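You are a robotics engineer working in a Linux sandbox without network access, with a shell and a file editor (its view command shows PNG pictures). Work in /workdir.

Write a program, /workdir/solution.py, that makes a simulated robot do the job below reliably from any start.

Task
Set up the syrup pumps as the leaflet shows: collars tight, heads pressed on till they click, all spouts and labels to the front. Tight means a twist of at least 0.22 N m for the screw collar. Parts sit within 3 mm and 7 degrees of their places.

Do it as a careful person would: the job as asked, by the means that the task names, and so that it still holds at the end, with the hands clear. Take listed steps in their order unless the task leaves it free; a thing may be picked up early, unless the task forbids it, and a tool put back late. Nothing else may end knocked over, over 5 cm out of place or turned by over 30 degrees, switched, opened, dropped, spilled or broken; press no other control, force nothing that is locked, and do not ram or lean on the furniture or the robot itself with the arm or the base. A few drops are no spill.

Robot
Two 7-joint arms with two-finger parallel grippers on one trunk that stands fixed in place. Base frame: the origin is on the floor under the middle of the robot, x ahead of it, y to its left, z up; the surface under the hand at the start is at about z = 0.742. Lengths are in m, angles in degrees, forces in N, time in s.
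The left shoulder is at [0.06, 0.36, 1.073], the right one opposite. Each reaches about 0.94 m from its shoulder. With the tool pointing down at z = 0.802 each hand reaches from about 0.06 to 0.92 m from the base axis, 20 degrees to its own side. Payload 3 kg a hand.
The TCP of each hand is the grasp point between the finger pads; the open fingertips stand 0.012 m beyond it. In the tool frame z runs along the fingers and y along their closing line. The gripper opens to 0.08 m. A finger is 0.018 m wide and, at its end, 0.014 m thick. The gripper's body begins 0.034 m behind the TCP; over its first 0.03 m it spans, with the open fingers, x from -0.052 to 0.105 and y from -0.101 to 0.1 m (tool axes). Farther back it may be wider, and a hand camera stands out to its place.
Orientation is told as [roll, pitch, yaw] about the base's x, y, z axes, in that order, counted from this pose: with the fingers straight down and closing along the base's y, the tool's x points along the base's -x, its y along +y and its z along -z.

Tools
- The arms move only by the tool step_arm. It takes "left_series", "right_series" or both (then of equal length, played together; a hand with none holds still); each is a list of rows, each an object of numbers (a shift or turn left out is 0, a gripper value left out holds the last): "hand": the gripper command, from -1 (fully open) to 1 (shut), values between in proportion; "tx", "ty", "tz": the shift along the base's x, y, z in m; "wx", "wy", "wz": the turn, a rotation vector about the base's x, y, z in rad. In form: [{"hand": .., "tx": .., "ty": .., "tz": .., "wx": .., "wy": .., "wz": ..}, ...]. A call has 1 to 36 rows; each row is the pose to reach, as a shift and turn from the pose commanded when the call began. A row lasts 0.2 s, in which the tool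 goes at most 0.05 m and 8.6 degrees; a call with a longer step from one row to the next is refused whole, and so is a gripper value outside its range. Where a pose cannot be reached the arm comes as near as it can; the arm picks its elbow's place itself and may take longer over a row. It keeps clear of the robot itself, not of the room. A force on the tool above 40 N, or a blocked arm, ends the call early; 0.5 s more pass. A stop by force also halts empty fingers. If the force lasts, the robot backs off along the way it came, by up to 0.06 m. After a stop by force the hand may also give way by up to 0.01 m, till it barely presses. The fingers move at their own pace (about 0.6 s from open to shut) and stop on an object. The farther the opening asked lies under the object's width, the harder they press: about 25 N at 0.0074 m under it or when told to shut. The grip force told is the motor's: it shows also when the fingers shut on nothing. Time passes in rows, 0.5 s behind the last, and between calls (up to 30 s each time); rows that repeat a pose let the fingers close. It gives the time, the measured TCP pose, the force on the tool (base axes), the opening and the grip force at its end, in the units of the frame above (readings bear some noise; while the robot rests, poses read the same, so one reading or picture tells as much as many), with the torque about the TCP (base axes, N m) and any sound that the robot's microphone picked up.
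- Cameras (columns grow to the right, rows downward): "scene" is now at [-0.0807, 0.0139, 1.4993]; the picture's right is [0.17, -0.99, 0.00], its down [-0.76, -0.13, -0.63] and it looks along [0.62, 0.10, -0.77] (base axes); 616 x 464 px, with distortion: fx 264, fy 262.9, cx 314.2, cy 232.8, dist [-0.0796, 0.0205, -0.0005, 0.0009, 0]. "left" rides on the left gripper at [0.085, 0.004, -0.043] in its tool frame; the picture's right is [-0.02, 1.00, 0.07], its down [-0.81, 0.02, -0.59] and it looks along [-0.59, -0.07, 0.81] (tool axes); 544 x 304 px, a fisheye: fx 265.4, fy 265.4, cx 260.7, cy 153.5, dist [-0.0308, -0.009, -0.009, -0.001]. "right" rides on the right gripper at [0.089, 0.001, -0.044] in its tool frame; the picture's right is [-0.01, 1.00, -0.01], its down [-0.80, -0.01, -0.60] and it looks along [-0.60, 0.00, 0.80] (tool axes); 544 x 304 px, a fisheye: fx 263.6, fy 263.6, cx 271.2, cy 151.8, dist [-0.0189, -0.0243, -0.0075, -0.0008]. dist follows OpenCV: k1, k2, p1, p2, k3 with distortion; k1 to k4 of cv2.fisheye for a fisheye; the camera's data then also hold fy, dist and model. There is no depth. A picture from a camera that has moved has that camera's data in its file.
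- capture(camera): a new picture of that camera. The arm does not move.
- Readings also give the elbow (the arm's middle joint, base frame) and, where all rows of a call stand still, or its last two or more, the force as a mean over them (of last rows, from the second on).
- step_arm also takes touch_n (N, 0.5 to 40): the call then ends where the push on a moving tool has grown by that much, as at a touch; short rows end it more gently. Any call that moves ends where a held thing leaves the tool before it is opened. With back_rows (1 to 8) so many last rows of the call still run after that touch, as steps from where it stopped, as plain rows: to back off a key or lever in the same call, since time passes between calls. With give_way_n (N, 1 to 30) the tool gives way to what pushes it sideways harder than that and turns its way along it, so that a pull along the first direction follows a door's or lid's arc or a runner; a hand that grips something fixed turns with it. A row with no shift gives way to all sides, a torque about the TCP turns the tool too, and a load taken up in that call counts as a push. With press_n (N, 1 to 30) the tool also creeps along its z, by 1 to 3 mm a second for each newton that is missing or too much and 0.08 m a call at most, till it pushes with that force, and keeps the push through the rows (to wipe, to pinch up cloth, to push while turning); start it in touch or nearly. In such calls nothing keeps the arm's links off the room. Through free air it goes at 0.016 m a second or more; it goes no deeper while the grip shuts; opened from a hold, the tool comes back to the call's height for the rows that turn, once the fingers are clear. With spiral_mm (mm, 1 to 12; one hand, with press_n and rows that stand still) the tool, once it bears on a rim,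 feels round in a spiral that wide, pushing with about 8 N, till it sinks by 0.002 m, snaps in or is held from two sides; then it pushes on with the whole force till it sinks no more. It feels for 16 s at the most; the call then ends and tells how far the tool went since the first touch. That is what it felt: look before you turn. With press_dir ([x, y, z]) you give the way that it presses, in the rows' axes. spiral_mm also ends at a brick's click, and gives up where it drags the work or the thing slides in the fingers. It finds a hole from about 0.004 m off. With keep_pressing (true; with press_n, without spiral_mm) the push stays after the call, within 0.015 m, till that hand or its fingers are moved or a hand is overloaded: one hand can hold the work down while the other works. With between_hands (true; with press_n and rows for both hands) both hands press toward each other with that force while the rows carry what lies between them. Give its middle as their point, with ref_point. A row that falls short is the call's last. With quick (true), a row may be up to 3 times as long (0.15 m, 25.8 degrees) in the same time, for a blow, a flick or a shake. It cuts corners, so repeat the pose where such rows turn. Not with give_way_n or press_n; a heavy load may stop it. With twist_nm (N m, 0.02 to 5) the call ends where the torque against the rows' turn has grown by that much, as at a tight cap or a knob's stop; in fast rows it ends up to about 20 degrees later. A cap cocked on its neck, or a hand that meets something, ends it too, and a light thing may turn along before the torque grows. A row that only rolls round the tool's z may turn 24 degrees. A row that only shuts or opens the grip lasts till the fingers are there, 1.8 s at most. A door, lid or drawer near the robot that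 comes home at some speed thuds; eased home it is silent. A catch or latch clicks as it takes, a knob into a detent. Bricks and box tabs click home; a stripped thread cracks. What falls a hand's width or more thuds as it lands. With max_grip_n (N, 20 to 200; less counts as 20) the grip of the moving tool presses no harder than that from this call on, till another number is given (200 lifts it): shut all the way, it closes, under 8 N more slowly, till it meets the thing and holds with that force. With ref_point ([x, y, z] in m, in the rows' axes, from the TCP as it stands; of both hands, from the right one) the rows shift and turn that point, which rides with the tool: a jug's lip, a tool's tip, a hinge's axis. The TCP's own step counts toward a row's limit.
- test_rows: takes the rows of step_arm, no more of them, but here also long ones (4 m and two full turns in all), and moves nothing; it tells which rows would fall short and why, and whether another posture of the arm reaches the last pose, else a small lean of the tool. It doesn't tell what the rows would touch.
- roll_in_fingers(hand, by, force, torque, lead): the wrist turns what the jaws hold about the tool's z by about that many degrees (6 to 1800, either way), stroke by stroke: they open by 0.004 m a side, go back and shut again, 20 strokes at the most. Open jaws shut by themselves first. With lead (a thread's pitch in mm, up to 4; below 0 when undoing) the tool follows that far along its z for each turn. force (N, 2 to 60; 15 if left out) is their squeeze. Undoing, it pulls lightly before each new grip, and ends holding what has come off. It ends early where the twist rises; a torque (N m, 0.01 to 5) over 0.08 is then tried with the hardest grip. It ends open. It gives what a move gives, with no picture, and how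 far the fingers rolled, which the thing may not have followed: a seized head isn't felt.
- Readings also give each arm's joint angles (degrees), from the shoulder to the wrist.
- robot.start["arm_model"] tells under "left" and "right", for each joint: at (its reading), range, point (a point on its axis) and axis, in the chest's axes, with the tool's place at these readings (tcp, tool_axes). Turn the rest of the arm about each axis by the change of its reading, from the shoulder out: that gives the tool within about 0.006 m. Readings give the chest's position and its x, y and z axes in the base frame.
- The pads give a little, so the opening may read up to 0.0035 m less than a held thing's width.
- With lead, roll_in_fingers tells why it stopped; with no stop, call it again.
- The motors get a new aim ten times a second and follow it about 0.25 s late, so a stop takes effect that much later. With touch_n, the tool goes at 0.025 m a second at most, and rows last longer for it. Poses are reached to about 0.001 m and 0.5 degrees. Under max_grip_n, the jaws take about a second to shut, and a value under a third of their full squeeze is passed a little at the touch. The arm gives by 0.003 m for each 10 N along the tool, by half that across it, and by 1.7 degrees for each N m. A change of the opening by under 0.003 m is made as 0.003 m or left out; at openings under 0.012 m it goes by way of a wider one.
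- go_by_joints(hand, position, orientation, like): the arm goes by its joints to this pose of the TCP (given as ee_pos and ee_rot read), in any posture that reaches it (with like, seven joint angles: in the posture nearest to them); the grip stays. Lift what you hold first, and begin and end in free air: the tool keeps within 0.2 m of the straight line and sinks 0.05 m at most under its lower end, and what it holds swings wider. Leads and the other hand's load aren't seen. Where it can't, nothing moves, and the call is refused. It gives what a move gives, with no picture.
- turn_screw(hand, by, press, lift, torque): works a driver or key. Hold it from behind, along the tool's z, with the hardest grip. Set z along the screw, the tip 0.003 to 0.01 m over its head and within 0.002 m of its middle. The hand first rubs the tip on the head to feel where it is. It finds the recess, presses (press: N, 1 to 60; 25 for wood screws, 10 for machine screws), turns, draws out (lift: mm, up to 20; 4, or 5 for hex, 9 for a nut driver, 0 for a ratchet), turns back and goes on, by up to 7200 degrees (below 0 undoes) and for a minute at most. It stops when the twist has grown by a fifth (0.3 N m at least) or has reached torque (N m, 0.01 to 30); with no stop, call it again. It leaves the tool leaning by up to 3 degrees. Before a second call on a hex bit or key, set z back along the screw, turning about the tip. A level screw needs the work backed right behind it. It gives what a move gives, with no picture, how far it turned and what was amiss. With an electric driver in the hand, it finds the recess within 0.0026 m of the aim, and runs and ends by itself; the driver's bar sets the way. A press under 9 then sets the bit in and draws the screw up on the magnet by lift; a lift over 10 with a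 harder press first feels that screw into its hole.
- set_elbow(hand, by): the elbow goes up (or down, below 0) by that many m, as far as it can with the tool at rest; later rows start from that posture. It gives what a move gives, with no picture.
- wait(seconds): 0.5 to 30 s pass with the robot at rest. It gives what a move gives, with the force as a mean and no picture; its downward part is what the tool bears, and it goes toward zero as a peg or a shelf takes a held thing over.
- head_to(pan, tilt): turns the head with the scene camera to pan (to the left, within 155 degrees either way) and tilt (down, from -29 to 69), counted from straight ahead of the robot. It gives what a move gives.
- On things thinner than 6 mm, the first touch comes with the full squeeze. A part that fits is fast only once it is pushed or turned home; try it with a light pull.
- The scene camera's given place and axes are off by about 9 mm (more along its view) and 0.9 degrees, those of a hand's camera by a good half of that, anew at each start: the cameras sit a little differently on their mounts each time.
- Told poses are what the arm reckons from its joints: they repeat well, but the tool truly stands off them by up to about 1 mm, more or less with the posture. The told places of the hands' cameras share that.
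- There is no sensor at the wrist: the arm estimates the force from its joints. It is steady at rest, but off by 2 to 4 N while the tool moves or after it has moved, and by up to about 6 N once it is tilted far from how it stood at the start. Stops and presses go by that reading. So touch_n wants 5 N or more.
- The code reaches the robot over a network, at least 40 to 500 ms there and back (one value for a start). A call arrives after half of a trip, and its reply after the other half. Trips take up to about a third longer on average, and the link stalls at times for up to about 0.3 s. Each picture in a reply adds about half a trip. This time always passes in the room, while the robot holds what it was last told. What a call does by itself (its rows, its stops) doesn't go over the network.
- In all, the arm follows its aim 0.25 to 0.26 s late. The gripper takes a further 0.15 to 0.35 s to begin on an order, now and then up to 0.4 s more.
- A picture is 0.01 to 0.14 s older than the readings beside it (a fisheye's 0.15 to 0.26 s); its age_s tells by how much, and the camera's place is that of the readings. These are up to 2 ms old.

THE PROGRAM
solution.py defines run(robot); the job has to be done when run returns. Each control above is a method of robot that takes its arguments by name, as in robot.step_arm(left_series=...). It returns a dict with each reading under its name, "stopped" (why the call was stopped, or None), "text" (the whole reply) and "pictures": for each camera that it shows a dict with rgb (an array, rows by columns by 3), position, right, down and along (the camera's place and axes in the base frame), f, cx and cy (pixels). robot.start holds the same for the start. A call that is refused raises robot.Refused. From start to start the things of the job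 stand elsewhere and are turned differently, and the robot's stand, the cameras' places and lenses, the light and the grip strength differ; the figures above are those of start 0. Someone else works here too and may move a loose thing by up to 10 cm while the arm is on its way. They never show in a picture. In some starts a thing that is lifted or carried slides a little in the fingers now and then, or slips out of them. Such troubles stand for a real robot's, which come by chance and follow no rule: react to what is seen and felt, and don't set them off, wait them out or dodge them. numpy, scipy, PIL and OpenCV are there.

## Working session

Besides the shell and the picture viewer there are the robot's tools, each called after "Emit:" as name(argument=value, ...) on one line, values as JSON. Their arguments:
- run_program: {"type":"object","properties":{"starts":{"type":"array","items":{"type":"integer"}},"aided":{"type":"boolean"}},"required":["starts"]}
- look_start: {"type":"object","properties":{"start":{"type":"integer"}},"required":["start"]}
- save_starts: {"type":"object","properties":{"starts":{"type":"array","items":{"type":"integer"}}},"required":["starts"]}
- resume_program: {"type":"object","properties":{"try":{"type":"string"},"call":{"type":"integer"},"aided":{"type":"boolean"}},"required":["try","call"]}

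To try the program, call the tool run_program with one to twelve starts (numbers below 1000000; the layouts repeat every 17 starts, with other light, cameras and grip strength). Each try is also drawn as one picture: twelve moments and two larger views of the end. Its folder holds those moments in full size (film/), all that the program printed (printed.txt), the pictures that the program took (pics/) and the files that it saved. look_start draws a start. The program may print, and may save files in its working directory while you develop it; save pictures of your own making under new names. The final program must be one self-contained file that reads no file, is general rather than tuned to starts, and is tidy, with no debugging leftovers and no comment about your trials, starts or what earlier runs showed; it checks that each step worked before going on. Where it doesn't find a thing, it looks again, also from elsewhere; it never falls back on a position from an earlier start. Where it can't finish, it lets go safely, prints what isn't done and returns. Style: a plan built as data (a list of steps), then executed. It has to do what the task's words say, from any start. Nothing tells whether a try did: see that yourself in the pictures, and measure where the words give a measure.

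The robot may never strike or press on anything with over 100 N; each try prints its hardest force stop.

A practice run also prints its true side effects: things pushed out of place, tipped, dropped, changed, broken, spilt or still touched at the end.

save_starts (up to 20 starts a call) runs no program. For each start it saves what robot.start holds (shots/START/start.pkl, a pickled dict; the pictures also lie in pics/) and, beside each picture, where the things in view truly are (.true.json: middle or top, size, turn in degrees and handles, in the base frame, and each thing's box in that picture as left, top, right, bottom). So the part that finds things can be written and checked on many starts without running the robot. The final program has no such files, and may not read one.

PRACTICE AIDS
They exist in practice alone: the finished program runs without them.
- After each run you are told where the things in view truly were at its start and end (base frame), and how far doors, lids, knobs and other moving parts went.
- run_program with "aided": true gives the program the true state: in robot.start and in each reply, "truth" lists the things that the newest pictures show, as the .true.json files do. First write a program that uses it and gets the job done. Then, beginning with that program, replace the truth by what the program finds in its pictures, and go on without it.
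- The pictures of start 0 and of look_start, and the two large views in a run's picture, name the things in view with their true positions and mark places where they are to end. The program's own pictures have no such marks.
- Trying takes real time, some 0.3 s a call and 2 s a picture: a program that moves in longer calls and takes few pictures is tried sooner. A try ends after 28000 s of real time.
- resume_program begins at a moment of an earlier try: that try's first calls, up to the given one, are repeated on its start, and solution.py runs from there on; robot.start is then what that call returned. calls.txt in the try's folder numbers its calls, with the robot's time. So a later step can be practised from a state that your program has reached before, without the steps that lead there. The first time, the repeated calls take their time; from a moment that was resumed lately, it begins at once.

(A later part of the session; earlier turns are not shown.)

```bash
cd /workdir && wc -l src/* dev/*.py
```

```text
   206 src/00_geometry.py
   125 src/10_models.py
    88 src/20_camera.py
    57 src/25_colour.py
   166 src/30_fit.py
   105 src/35_search.py
   336 src/40_world.py
   256 src/50_arm.py
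   232 src/55_planning.py
   248 src/60_rig.py
   280 src/70_handling.py
   160 src/80_plan.py
    94 dev/ba.py
    43 dev/ba0.py
    44 dev/base0.py
    20 dev/cam0.py
    19 dev/drop.py
     8 dev/ed.py
    26 dev/exp1.py
     8 dev/exp2.py
    14 dev/exp3.py
     5 dev/exp4.py
    14 dev/exp5.py
    27 dev/exp6.py
    28 dev/exp_base.py
  2259 dev/lib.py
    91 dev/log.py
    14 dev/mont.py
    23 dev/ortho.py
    27 dev/survey1.py
   100 dev/tools.py
    11 dev/v.py
    11 dev/w.py
  5145 total
```

```bash
cd /workdir && cat src/40_world.py src/30_fit.py
```

```text
# ---------------------------------------------------------------------------------------------- the work area

NOMINAL_TABLE, NOMINAL_SCALE = 0.742, 0.97
WORK_AREA = np.array([(0.2, -0.62), (1.02, 0.8)])

# For each kind: the search grid (mm), the yaws to try, and the ways it can rest as (roll, pitch, mm above the table).
SEARCHES = {
    "rack": (8, range(-88, 92, 4), [(0, 0, 0)]),
    "leaflet foot": (8, range(-45, 48, 3), [(0, 0, 0)]),
    "stand": (8, range(-90, 90, 5), [(0, 0, 0)]),
    "holder": (5, range(-90, 90, 3), [(0, 0, 0)]),
    "board": (6, range(-90, 90, 5), [(0, 0, 0)]),
    "trough": (4, range(-90, 90, 3), [(0, 0, 0)]),
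    "plate": (3, range(-90, 90, 10), [(0, 0, 5), (0, 90, 0), (0, 90, 15)]),
    "bottle": (6, range(0, 360, 10), [(0, 0, 0), (0, 90, 0)]),
    "stem": (4, range(0, 360, 6), [(0, 0, 6), (0, 83, 0), (0, 105, 0)]),
    "collar": (4, range(0, 180, 15), [(0, 0, 0), (0, 90, 0)]),
    "head": (3, range(0, 360, 5), [(0, 0, 0), (0, 0, 12), (0, 15, 0), (0, 15, 12), (0, -12, 12),
                                   (75, 0, 0), (-75, 0, 0), (180, 0, 0)]),
}

# The heights of the print on the front face and of a plain patch beside it (mm), and the turns that change nothing
# but the print's place.
PRINTS = {"bottle": ((52, 80), (36, 44), [turn(Z, angle) for angle in (0, 90, 180, 270)]),
          "plate": ((21.5, 27.5), (31.5, 34.5), [pose(), turn(Z, 180), turn(X, 180), turn(Y, 180)])}

# The merits from which the rack and other things count as found in a search, and as confirmed by close views.
RACK_FOUND, FOUND, CONFIRMED = 0.38, 0.1, 0.22


class World:
    """What is known of the table and the things on it."""

    def __init__(self):
        self.table, self.table_slack, self.scale = NOMINAL_TABLE, 10 * MM, NOMINAL_SCALE
        self.outline = self.bare = None
        self.known = []

    def bodies(self, *kinds, but=()):
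        return [body for body in self.known if (not kinds or body.kind in kinds) and body not in but]

    def new_body(self, kind):
        return Body(kind, shape_of(kind), shift(self.table * Z), self.scale, COLOURS[kind])

    def resize(self, factor, rise):
        for body in self.known:
            body.scale *= factor
            body.pose = shift(((body.pose[2, 3] - self.table) * (factor - 1) + rise) * Z) @ body.pose
        self.scale *= factor
        self.table += rise

    def cloud(self, but=()):
        """Points all over the known things."""
        return np.vstack([np.empty((0, 3))] + [body.to_base(body.shape.cloud) for body in self.bodies(but=but)])

    def distance_field(self, but=()):
        """A function that tells how far points are from the table and from the things near them."""
        tree = KDTree(self.cloud(but)[::3])
        return lambda points: np.minimum(tree.query(points, distance_upper_bound=0.08)[0], points[..., 2] - self.table)

    def headroom(self, points, but=()):
        """How far each point lies above the height at which it can pass over everything near it."""
        cell, corner, cloud = 0.01, np.array([-0.5, -1.2]), self.cloud(but)
        heights = np.full((240, 240), self.table + (0.125 if len(self.bodies("stem")) == 3 else 0.175))
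        np.maximum.at(heights, tuple(((cloud[:, :2] - corner) / cell).astype(int).T), cloud[:, 2])
        cells = np.moveaxis(((points[..., :2] - corner) / cell).astype(int), -1, 0)
        return points[..., 2] - ndimage.maximum_filter(heights, 7)[tuple(cells)] - 0.02

    def resting(self, body, roll, pitch, height):
        """The body's pose when it rests this way over the base's origin."""
        tipped = body.at(turn(Y, pitch) @ turn(X, roll))
        lowest = tipped.corners[:, 2].min()
        return shift((*-tipped.middle[:2], self.table + height * MM * body.scale - lowest)) @ tipped.pose

    def find_table(self, views):
        """Notes the outline of the table top, and points in the midst of its bare stretches."""
        grid = np.stack(np.meshgrid(np.arange(0.1, 1.3, 0.01), np.arange(-0.8, 1.0, 0.01), [self.table]), -1)[:, :, 0]
        bare = ndimage.binary_opening(colour_volume(views, "table", [], grid) > 0.15, np.ones((5, 5)))
        patches = ndimage.label(bare)[0]
        large = (np.bincount(patches.ravel()) > 200)[patches] & bare
        if not large.any():
            raise Trouble("the table top is not in sight")
        self.outline = ConvexHull(grid[large, :2]).equations
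        self.bare = grid[ndimage.distance_transform_edt(large) > 3]

    def inside_table(self, points, front=True):
        """How far each point lies within the table's edges, with or without the edge that faces the robot."""
        edges = self.outline[front | (self.outline[:, 0] > -0.7)]
        return -(points[..., :2] @ edges[:, :2].T + edges[:, 2]).max(-1)

    def off_the_walls(self, tools):
        """At which of the poses the hand and the wrist keep away from whatever stands round the table."""
        return self.inside_table(tip_and_wrist(tools), front=False).min(0) > 0.05

    def free_places(self, body):
        """Poses in which the body can be put down with room round it: upright, or lying as it does."""
        cloud = self.cloud(but=[body])[::7]
        apart = np.linalg.norm(self.bare[:, None, :2] - cloud[:, :2], axis=2) - 0.06 * (cloud[:, 2] > self.table + 0.04)
        room = np.minimum(apart.min(1), self.inside_table(self.bare)) - body.shape.radius
        merit = np.minimum(room, 0.04) - 0.15 * np.linalg.norm(self.bare[:, :2] - (0.52, 0), axis=1)
        spots = []
        for point in self.bare[np.argsort(-merit)]:
            if len(spots) < 5 and all(np.linalg.norm(point - spot) > 0.07 for spot in spots):
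                spots.append(point)
        rests = [self.resting(body, *SEARCHES[body.kind][2][body.kind == "stem"][:2], 0)]
        if body.pose[2, 2] < 0.8:
            rests.append(self.resting(body, *roll_pitch_yaw(body.pose)[:2], 0))
        return [shift(spot * (1, 1, 0)) @ turn(Z, yaw) @ rest
                for spot in spots for yaw in range(0, 360, 30) for rest in rests]

    def candidates(self, kind, views, count, region=WORK_AREA, but=()):
        """The places on the table where the colours suggest a thing of this kind."""
        body, (cell, yaws, rests) = self.new_body(kind), SEARCHES[kind]
        rests = [self.resting(body, *rest) for rest in rests]
        found = search(body, rests, yaws, views, self.bodies(but=but), region, cell * MM)
        chosen = []
        for trial in (body.at(place) for _, place in found):
            crowd = sum(gap_between(trial.pose, other.pose)[0] < 0.03 for other in chosen)
            if len(chosen) < count and crowd < min(len(rests), 4) and self.inside_table(trial.middle) > -0.01:
                chosen.append(trial)
        return with_look_alikes(chosen)

    def leaning_places(self, kind, views, region, but=()):
        """The places where the views suggest a thing of this kind that need not rest flat."""
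        others, corners = self.bodies(but=but), np.column_stack([region, self.table + np.array([-0.002, 0.17])])
        trials = with_look_alikes(tumbled(self.new_body(kind), views, others, *corners))
        for trial in trials:
            fit(trial, nearest_views(views, trial, others), others, 2 * FREE_SLACK, FAR)
            if kind in ("plate", "collar") and trial.pose[2, 2] < 0:
                trial.pose = trial.turned(turn(X, 180), trial.shape.middle).pose
        return [trial for trial in trials if trial.corners[:, 2].min() > self.table - 4 * MM]

    def stock_places(self, kind, views, but=()):
        """The places in the stem stand or the plate holder where a thing of this kind may be."""
        body = self.new_body(kind)
        if kind == "stem":
            return [body.at(stand.pose @ shift(np.array([0, y, STAND_FOOT]) * MM * self.scale))
                    for stand in self.bodies("stand") for y in (-STAND_PITCH, 0, STAND_PITCH)]
        places = [holder.pose @ shift(np.array([0, y, HOLDER_FOOT]) * MM * self.scale)
                  for holder in self.bodies("holder") for y in range(-96, 97, 8)]
        if kind != "plate" or not places:
            return []
        scores = colour_contrast(body, places, views, self.bodies(but=but))
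        return [body.at(places[i]) for i in np.flatnonzero(scores > 0.4 * scores.max())]

    def best_of(self, trials, views, count=1, but=()):
        """Fits the trials to the views and returns the best ones that don't overlap anything."""
        others, merits, chosen = self.bodies(but=but), {}, []
        for trial in trials:
            near = nearest_views(views, trial, others)
            edges = settle(trial, near, others)
            merits[trial] = edges * np.sqrt(max(colour_contrast(trial, [trial.pose], near, others)[0], 0))
        for trial in sorted(trials, key=merits.get, reverse=True):
            inner = probe_points(trial, 6 * MM)[0]
            if (merits[trial] > max([FOUND] + [0.5 * merits[best] for best in chosen])
                    and all(np.mean(other.distance(inner) < -2 * MM) < 0.2 for other in others)
                    and all(np.mean(other.distance(inner) < 2 * MM) < 0.2 for other in chosen)):
                chosen.append(trial)
        return chosen[:count]

    def gather(self, kind, count, views):
        """Adds things of this kind until so many are known; returns whether they are."""
        for attempt in range(count + 1):
            missing = count - len(self.bodies(kind))
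            if missing:
                trials = self.candidates(kind, views, 6 + 4 * missing) if attempt else self.stock_places(kind, views)
                self.known += self.best_of(trials, views, missing)
        return len(self.bodies(kind)) == count

    def start_from(self, rack, views):
        """Calibrates from scratch on this guess of the rack's place; returns how well the views then agree."""
        self.table, self.scale, self.known = rack.pose[2, 3], rack.scale, [rack.at(rack.pose)]
        for view in views:
            view.wobble, view.mount.error = np.zeros(6), pose()
        calibrate(self, views, self.known, (20, 14, 10, 7, 5, 4, 3))
        return fit(self.known[0], views, [], STILL_SLACK, (3, 3))

    def find_rack(self, views):
        """Forgets all things and looks for the rack."""
        self.table, self.table_slack, self.scale, self.known = NOMINAL_TABLE, 10 * MM, NOMINAL_SCALE, []
        learn_table_tint(views, self.table)
        self.find_table(views)
        merits = {rack.at(place): self.start_from(rack.at(place), views)
                  for rack in self.candidates("rack", views, 10) for place in (rack.pose, rack.pose @ turn(Z, 180))}
        if not merits or self.start_from(max(merits, key=merits.get), views) < RACK_FOUND:
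            raise Trouble("the rack is not in sight")

    def find_leaflet(self, views):
        """Looks for the leaflet anew. It stands behind the rack and has a size of its own."""
        others = self.bodies(but=self.bodies("leaflet"))
        region = np.array([(self.bodies("rack")[0].pose[0, 3] + 0.05, -0.3), (1.15, 0.8)])
        trials = [replace(self.new_body("leaflet"), pose=foot.pose, scale=scale)
                  for foot in self.candidates("leaflet foot", views, 3, region, self.bodies("leaflet"))
                  for scale in np.arange(0.88, 1.14, 0.04)]
        merits = [fit(trial, nearest_views(views, trial, others), others, 4 * LEVEL_SLACK, (24, 24, 16, 16, 10, 8))
                  for trial in trials]
        if trials and max(merits) > 0.5:
            self.known = others + [trials[np.argmax(merits)]]

    def tint_of(self, body, views, but=()):
        points, others = probe_points(body, 6 * MM, 200)[0], self.bodies(but=[body, *but])
        logs = np.vstack([colour_logs(view.sample(view.image, view.project(points)[0]))[view.unhidden(points, others)]
                          - view.mount.table_tint for view in nearest_views(views, body, others)])
        strength = np.linalg.norm(logs[:, :2], axis=1)
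        return np.median(logs[strength >= np.percentile(strength, 40)], axis=0)

    def tell_flavours(self, three, views):
        for body in three:
            body.tint = self.tint_of(body, views)
        for body, flavour in zip(three, flavours_of([body.tint for body in three])):
            body.flavour = flavour

    def find_again(self, part, views, region):
        """Looks for the part within the region, and for the other parts that have left their places there."""
        lost = [part] + [body for body in self.bodies(*GRIPS, but=[part]) if not body.fast
                         and np.all(body.middle[:2] == np.clip(body.middle[:2], *region))
                         and table_shows_through(body, views, self.bodies(but=[body]), share=0.15)]
        while lost:
            body = lost[0]
            trials = self.stock_places(body.kind, views, lost) + self.candidates(body.kind, views, 12, region, lost)
            count = sum(other.kind == body.kind for other in lost)
            found = self.best_of(trials, views, count, lost)
            trials = self.leaning_places(body.kind, views, region, lost)
            found = self.best_of(found + [new for new in trials if not any(map(new.matches, found))], views, count, lost)
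            if body.tint is not None:
                found.sort(key=lambda trial: np.linalg.norm(self.tint_of(trial, views, lost) - body.tint))
            if found:
                body.pose, body.fallen = found[0].pose, False
            lost.pop(0).steady = False

    def open_points(self, body):
        """Points on the body that no other thing encloses."""
        points = body.to_base(body.shape.cloud[::len(body.shape.cloud) // 60])
        free = np.min([other.distance(points) for other in self.bodies(but=[body])], axis=0) > 0
        return points[free] if free.sum() > 3 else points

    def confirm(self, body, views, least=CONFIRMED):
        """Whether the views show the body where it is thought to be; if so, they refine its pose a little."""
        others, still, moved = self.bodies(but=[body]), body.at(body.pose), body.at(body.pose)
        merit = fit(still, views, others, STILL_SLACK, NEAR)
        if merit < least or table_shows_through(still, views, others):
            return False
        if settle(moved, views, others) > merit + 0.15 and not still.matches(moved, 7 * MM):
            return False
        body.pose = still.pose
        return True

    def remeasure(self, body, views):
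        """Fits a body that may have moved by a little; returns whether the views show it."""
        others, seen = self.bodies(but=[body]), body.at(body.pose)
        body.steady = settle(seen, views, others) > CONFIRMED and not table_shows_through(seen, views, others)
        if body.steady:
            body.pose = seen.pose
        return body.steady


def table_shows_through(body, views, others, share=0.015):
    """Whether the views show bare table where the body should be."""
    points = probe_points(body, 6 * MM, 400)[0]
    bare = np.concatenate([view.sample(view.colours["table"], view.project(points)[0])[view.unhidden(points, others)]
                           for view in views])
    return bare.sum() > share * max(len(bare), 200)


def faces_of(body):
    """The body turned in each way that changes nothing but the place of its print."""
    return [body.turned(rotation, body.shape.middle) for rotation in PRINTS[body.kind][2]]


def print_patches(body):
    """Grids of points on the body's print, and on a plain patch of the same face."""
    grids = [np.meshgrid(body.shape.low[0] / MM, np.linspace(-17, 17, 68), np.linspace(*heights, 6))
             for heights in PRINTS[body.kind][:2]]
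    return body.to_base(np.moveaxis(grids, 1, -1)[:, :, 0] * MM)


def label_score(view, colours, seen):
    """A label is paler than the bottle beside it."""
    vivid = np.linalg.norm((colour_logs(colours) - view.mount.table_tint)[..., :2] - 0.1, axis=-1)
    printed, plain = np.average(vivid, (1, 2), seen)
    return rises(printed / plain, 1, 0.5)


def lettering_score(colours):
    """Letters show as stripes along their line."""
    line = np.log(colours[0, ..., 2] + 20).mean(1)
    fine, coarse = (ndimage.gaussian_filter1d(line, blur, mode="nearest") for blur in (1.5, 6))
    return rises(np.std(fine - coarse), 0.015, 0.042)


def print_score(body, views, others):
    """How surely the print is where the model has it (0 to 1); unseen, it is less likely to be upside down."""
    points, weight = print_patches(body), 0.2
    total = weight * (0.5 if body.pose[2, 2] > -0.5 else 0.3)
    for view in views:
        sight = view.eye - points[0].mean((0, 1))
        clarity = (-unit(sight) @ body.pose[:3, 0] - 0.38) / np.linalg.norm(sight)
        if clarity > 0:
            seen = view.unhidden(points.reshape(-1, 3), others, 1.5 * MM).reshape(points.shape[:-1])
            if seen.mean((1, 2)).min() > (0.9 if body.kind == "plate" else 0.6):
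                colours = view.sample(view.image, view.project(points)[0])
                score = lettering_score(colours) if body.kind == "plate" else label_score(view, colours, seen)
                total, weight = total + clarity * score, weight + clarity
    return total / weight


def flavours_of(tints):
    """Berry is the reddest of three tints, and honey the yellower and brighter of the other two."""
    berry = np.argmax(np.dot(tints, (1, -1, 0)))
    maple, honey = (i for i in np.argsort(np.dot(tints, (-2, 1, 1.5))) if i != berry)
    names = {berry: "berry", maple: "maple", honey: "honey"}
    return [names[i] for i in range(3)]


def leaflet_panel(leaflet, rows=60, columns=120):
    """A grid of points over the leaflet's last panel, which shows the station from above."""
    across, up = np.meshgrid(np.linspace(-8, -198, columns), np.linspace(0.32, 0.01, rows))
    return leaflet.to_base(np.stack([144 * up, across, 265 * up], -1) * MM)


def read_leaflet(leaflet, view):
    """The flavours from left to right, or None if the drawing does not show clearly."""
    logs = colour_logs(view.sample(view.image, view.project(leaflet_panel(leaflet))[0]))
    logs -= np.median(logs[logs[..., 2] > np.percentile(logs[..., 2], 70)], axis=0)
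    ink = ndimage.binary_opening(logs[..., 2] < -0.2, np.ones((5, 5)))
    rows, columns = np.flatnonzero(ink.mean(1) > 0.3), np.flatnonzero(ink.mean(0) > 0.4)
    if not (35 < len(rows) < 56 and 62 < len(columns) < 88):
        return None
    bottles = logs[rows[len(rows) // 12:len(rows) * 5 // 12]][:, columns[5:-5]]
    tints = []
    for bottle in np.array_split(bottles, 3, axis=1):
        strength = np.linalg.norm(bottle[..., :2], axis=-1) * np.exp(bottle[..., 2])
        tints.append(bottle[strength >= np.percentile(strength, 80)].mean(0))
    return flavours_of(tints) if np.linalg.norm(np.array(tints)[:, :2], axis=1).min() > 0.12 else None

# ---------------------------------------------------------------------------------------------- edge fitting

@dataclass
class Edges:
    """Points on a body's edges as one picture shows them."""
    points: np.ndarray      # in the base frame
    pixels: np.ndarray
    normals: np.ndarray     # across the edge in the picture, outward on an outline
    gains: np.ndarray       # pixels along the normal for each m that the point moves
    outline: np.ndarray     # whether the body ends here


def visible_edges(body, view, others, inner=False, limit=260):
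    """Points on the body's outline and, if asked, on its inner edges."""
    shape, eye = body.shape, view.eye
    sight = body.to_model(eye) - shape.edge_points
    facing = np.einsum("nij,nj->ni", shape.edge_normals, sight) > 0
    sharp = np.einsum("ni,ni->n", shape.edge_normals[:, 0], shape.edge_normals[:, 1]) < 0.5
    rim = facing[:, 0] != facing[:, 1]
    chosen = np.flatnonzero(rim | (sharp & facing[:, 0] & inner))
    outward = unit(shape.edge_normals[chosen].sum(1)) @ body.pose[:3, :3].T
    points = body.to_base(shape.edge_points[chosen])
    across = unit(np.cross(shape.edge_directions[chosen] @ body.pose[:3, :3].T, points - eye))
    across *= np.where(np.einsum("ni,ni->n", across, outward) < 0, -1, 1)[:, None]
    probes = points + 0.4 * MM * np.where(rim[chosen, None], across, outward)
    own = body.entry(eye, probes)
    keep = np.flatnonzero(own > 1 if inner else np.isinf(own))
    keep = keep[view.unhidden(probes[keep] + 1.5 * MM * unit(eye - probes[keep]), others, 0.5 * MM,
                              fingers=body is not view.pads)]
    keep = keep[::len(keep) // (limit * (3 if inner else 1)) + 1]
    points, across = points[keep], across[keep]
    pixels = view.project(points)[0]
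    slopes = (view.project(points[:, None] + 0.1 * MM * np.eye(3))[0] - pixels[:, None]) / (0.1 * MM)
    along = np.einsum("nij,ni->nj", slopes, np.cross(across, points - eye))
    normals = unit(along[:, ::-1] * (1, -1))
    normals *= np.where(np.einsum("nij,ni,nj->n", slopes, across, normals) < 0, -1, 1)[:, None]
    return Edges(points, pixels, normals, np.einsum("nij,nj->ni", slopes, normals), np.isinf(own[keep]))


def match_edges(body, view, edges, reach):
    """How many pixels along its normal each edge lies in the picture, and how clear it is there (0 to 1)."""
    steps = np.arange(-reach - 2.0, reach + 2.1, 0.5)
    line = edges.pixels[:, None] + steps[:, None] * edges.normals[:, None]
    aside = 1.5 * (edges.normals[:, ::-1] * (1, -1))[:, None]
    profile = sum(view.sample(view.light, line + side * aside) for side in (-1, 0, 1)) / 3
    change = np.linalg.norm(profile[:, 4:-2] - profile[:, 2:-4], axis=-1)
    before, peak, after = change[:, :-2], change[:, 1:-1], change[:, 2:]
    logs = np.log(profile ** (1 / GAMMA) + 25)
    contrast = np.linalg.norm(logs[:, 6:-2] - logs[:, 2:-6], axis=-1)
    own = view.sample(view.colours[body.colour] - view.colours["table"], line)
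    if body.colour == "dark":
        own = 0.3 * own - logs @ (-1, 0.7, 2)
    right_way = np.where(edges.outline[:, None], np.clip(0.4 + 1.2 * (own[:, :-8] - own[:, 8:]), 0.1, 1), 1)
    merit = ((peak >= before) & (peak > after)) * right_way * contrast ** 2 / (contrast ** 2 + 0.09 ** 2)
    offsets = steps[4:-4]
    best = np.argmax(merit ** 2 * contrast ** 0.3 * np.exp(-(offsets / reach) ** 2), axis=1)
    at = np.arange(len(best)), best
    bend = np.minimum(before[at] - 2 * peak[at] + after[at], -1e-6)
    return offsets[best] + np.clip(0.25 * (before[at] - after[at]) / bend, -0.5, 0.5), merit[at]


def edge_equations(body, view, others, reach):
    """Edges, their offsets in the picture, and robust weights."""
    inner = body.kind in ("rack", "trough") and reach <= 3
    edges = visible_edges(body, view, [other for other in others if other is not body], inner)
    offsets, merit = match_edges(body, view, edges, reach)
    return edges, offsets, merit / (1 + (offsets / (0.3 * reach)) ** 2)


def motion_rows(edges, pivot):
    """How each edge offset answers to a twist about the pivot."""
    return np.hstack([edges.gains, np.cross(edges.points - pivot, edges.gains)])


def fit(body, views, others, slack, reaches, stray=0.6 * MM):
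    """Moves the body onto its edges in the views; returns the share of its visible edges that they confirm.

    slack is how far each part of a twist may be expected to go (or their covariance), and stray how far the body
    may seem to lie off in a single view."""
    start, strays, confirmed = body.pose, np.zeros((len(views), 3)), 0.0
    prior = np.eye(6 + strays.size) / stray ** 2
    prior[:6, :6] = np.linalg.inv(np.diag(np.square(slack)) if np.ndim(slack) == 1 else slack)
    for reach in reaches:
        normal, pull = prior.copy(), prior @ np.r_[twist_between(body.pose, start), -strays.ravel()]
        seen = confirmed = 0.0
        for i, view in enumerate(views):
            edges, offsets, weights = edge_equations(body.at(shift(strays[i]) @ body.pose), view, others, reach)
            rows = np.hstack([motion_rows(edges, body.pose[:3, 3]), edges.gains])
            where = np.r_[:6, 6 + 3 * i:9 + 3 * i]
            normal[np.ix_(where, where)] += EDGE_TRUST * rows.T @ (rows * weights[:, None])
            pull[where] += EDGE_TRUST * rows.T @ (offsets * weights)
            seen, confirmed = seen + len(weights), confirmed + weights.sum()
        step = np.linalg.solve(normal, pull)
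        body.pose, strays = nudged(body.pose, step[:6]), strays + step[6:].reshape(-1, 3)
        confirmed /= max(seen, 12)
    return confirmed


def settle(body, views, others):
    """As fit, for a roughly found thing at rest: it keeps its height and tilt unless they are clearly wrong."""
    wide = (20, 20, 14, 14) * (body.kind in ("rack", "stand", "board", "holder"))
    level = fit(body, views, others, LEVEL_SLACK, wide + FAR[1:])
    tipped = body.at(body.pose)
    free = fit(tipped, views, others, FREE_SLACK, FAR[2:])
    before, after = body.corners[:, 2], tipped.corners[:, 2]
    clear_change = 6 * MM if after.min() < before.min() - 2.5 * MM else 4 * MM
    if free > level + 0.08 and (np.abs(after - before).max() > clear_change or level < 0.25):
        body.pose = tipped.pose
        return free
    return level


def calibrate(world, views, bodies, reaches):
    """Fits the bodies' places, the kit's scale, the table's height and the cameras' mounts to all views at once.

    Each hand's own finger pads help, since they are where the tool is."""
    mounts = list({id(view.mount): view.mount for view in views}.values())
    column = {id(thing): 2 + 6 * i for i, thing in enumerate([*mounts, *views, *bodies])}
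    size = 2 + 6 * len(column)

    def block(thing):
        return column[id(thing)] + np.arange(6)

    for reach in reaches:
        normal, pull = np.zeros((size, size)), np.zeros(size)
        normal[[0, 1], [0, 1]] = 1 / np.square([0.03, world.table_slack])
        priors = [(m, MOUNT_SLACK, twist_between(m.error, pose())) for m in mounts]
        priors += [(view, WOBBLE_SLACK, -view.wobble) for view in views]
        priors += [(body, LEVEL_SLACK, np.zeros(6)) for body in bodies]
        for thing, slack, wish in priors:
            normal[block(thing), block(thing)] += 1 / slack ** 2
            pull[block(thing)] += wish / slack ** 2
        for view, body in itertools.product(views, bodies):
            edges, offsets, weights = edge_equations(body, view, world.bodies(), reach)
            camera = -motion_rows(edges, view.eye)
            growth = np.einsum("ni,ni->n", edges.gains, edges.points - (*body.pose[:2, 3], world.table))
            rows = np.column_stack([growth, edges.gains[:, 2], camera @ np.kron(np.eye(2), view.told[:3, :3]),
                                    camera, motion_rows(edges, body.pose[:3, 3])])
            where = np.r_[0, 1, block(view.mount), block(view), block(body)]
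            normal[np.ix_(where, where)] += EDGE_TRUST * rows.T @ (rows * weights[:, None])
            pull[where] += EDGE_TRUST * rows.T @ (offsets * weights)
        for view in (view for view in views if view.pads):
            edges, offsets, weights = edge_equations(view.pads, view, [], reach + 2)
            rows, where = -motion_rows(edges, view.eye), block(view.mount)
            offsets, rows = offsets + rows @ view.wobble, rows @ np.kron(np.eye(2), view.told[:3, :3])
            normal[np.ix_(where, where)] += PAD_TRUST * rows.T @ (rows * weights[:, None])
            pull[where] += PAD_TRUST * rows.T @ (offsets * weights)
        step = np.linalg.solve(normal, pull)
        world.resize(1 + step[0], step[1])
        for mount in mounts:
            mount.error = nudged(mount.error, step[block(mount)])
        for view in views:
            view.wobble = view.wobble + step[block(view)]
        for body in bodies:
            body.pose = nudged(body.pose, step[block(body)] * (1, 1, 0, 0, 0, 1))


EDGE_TRUST, PAD_TRUST = 0.25, 0.08
MOUNT_SLACK = np.array([4 * MM] * 3 + [0.008] * 3)
WOBBLE_SLACK = np.array([0.3 * MM] * 3 + [0.0008] * 3)
LEVEL_SLACK = np.array([10 * MM, 10 * MM, 0.01 * MM, 1e-4, 1e-4, 0.3])
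FREE_SLACK = np.array([10 * MM, 10 * MM, 3 * MM, 0.15, 0.15, 0.3])
STILL_SLACK = np.array([0.8 * MM, 0.8 * MM, 0.01 * MM, 1e-4, 1e-4, 0.012])
NEAR, FAR = (4, 3, 3, 2, 2), (15, 11, 8, 6, 4, 3, 2, 2)
```

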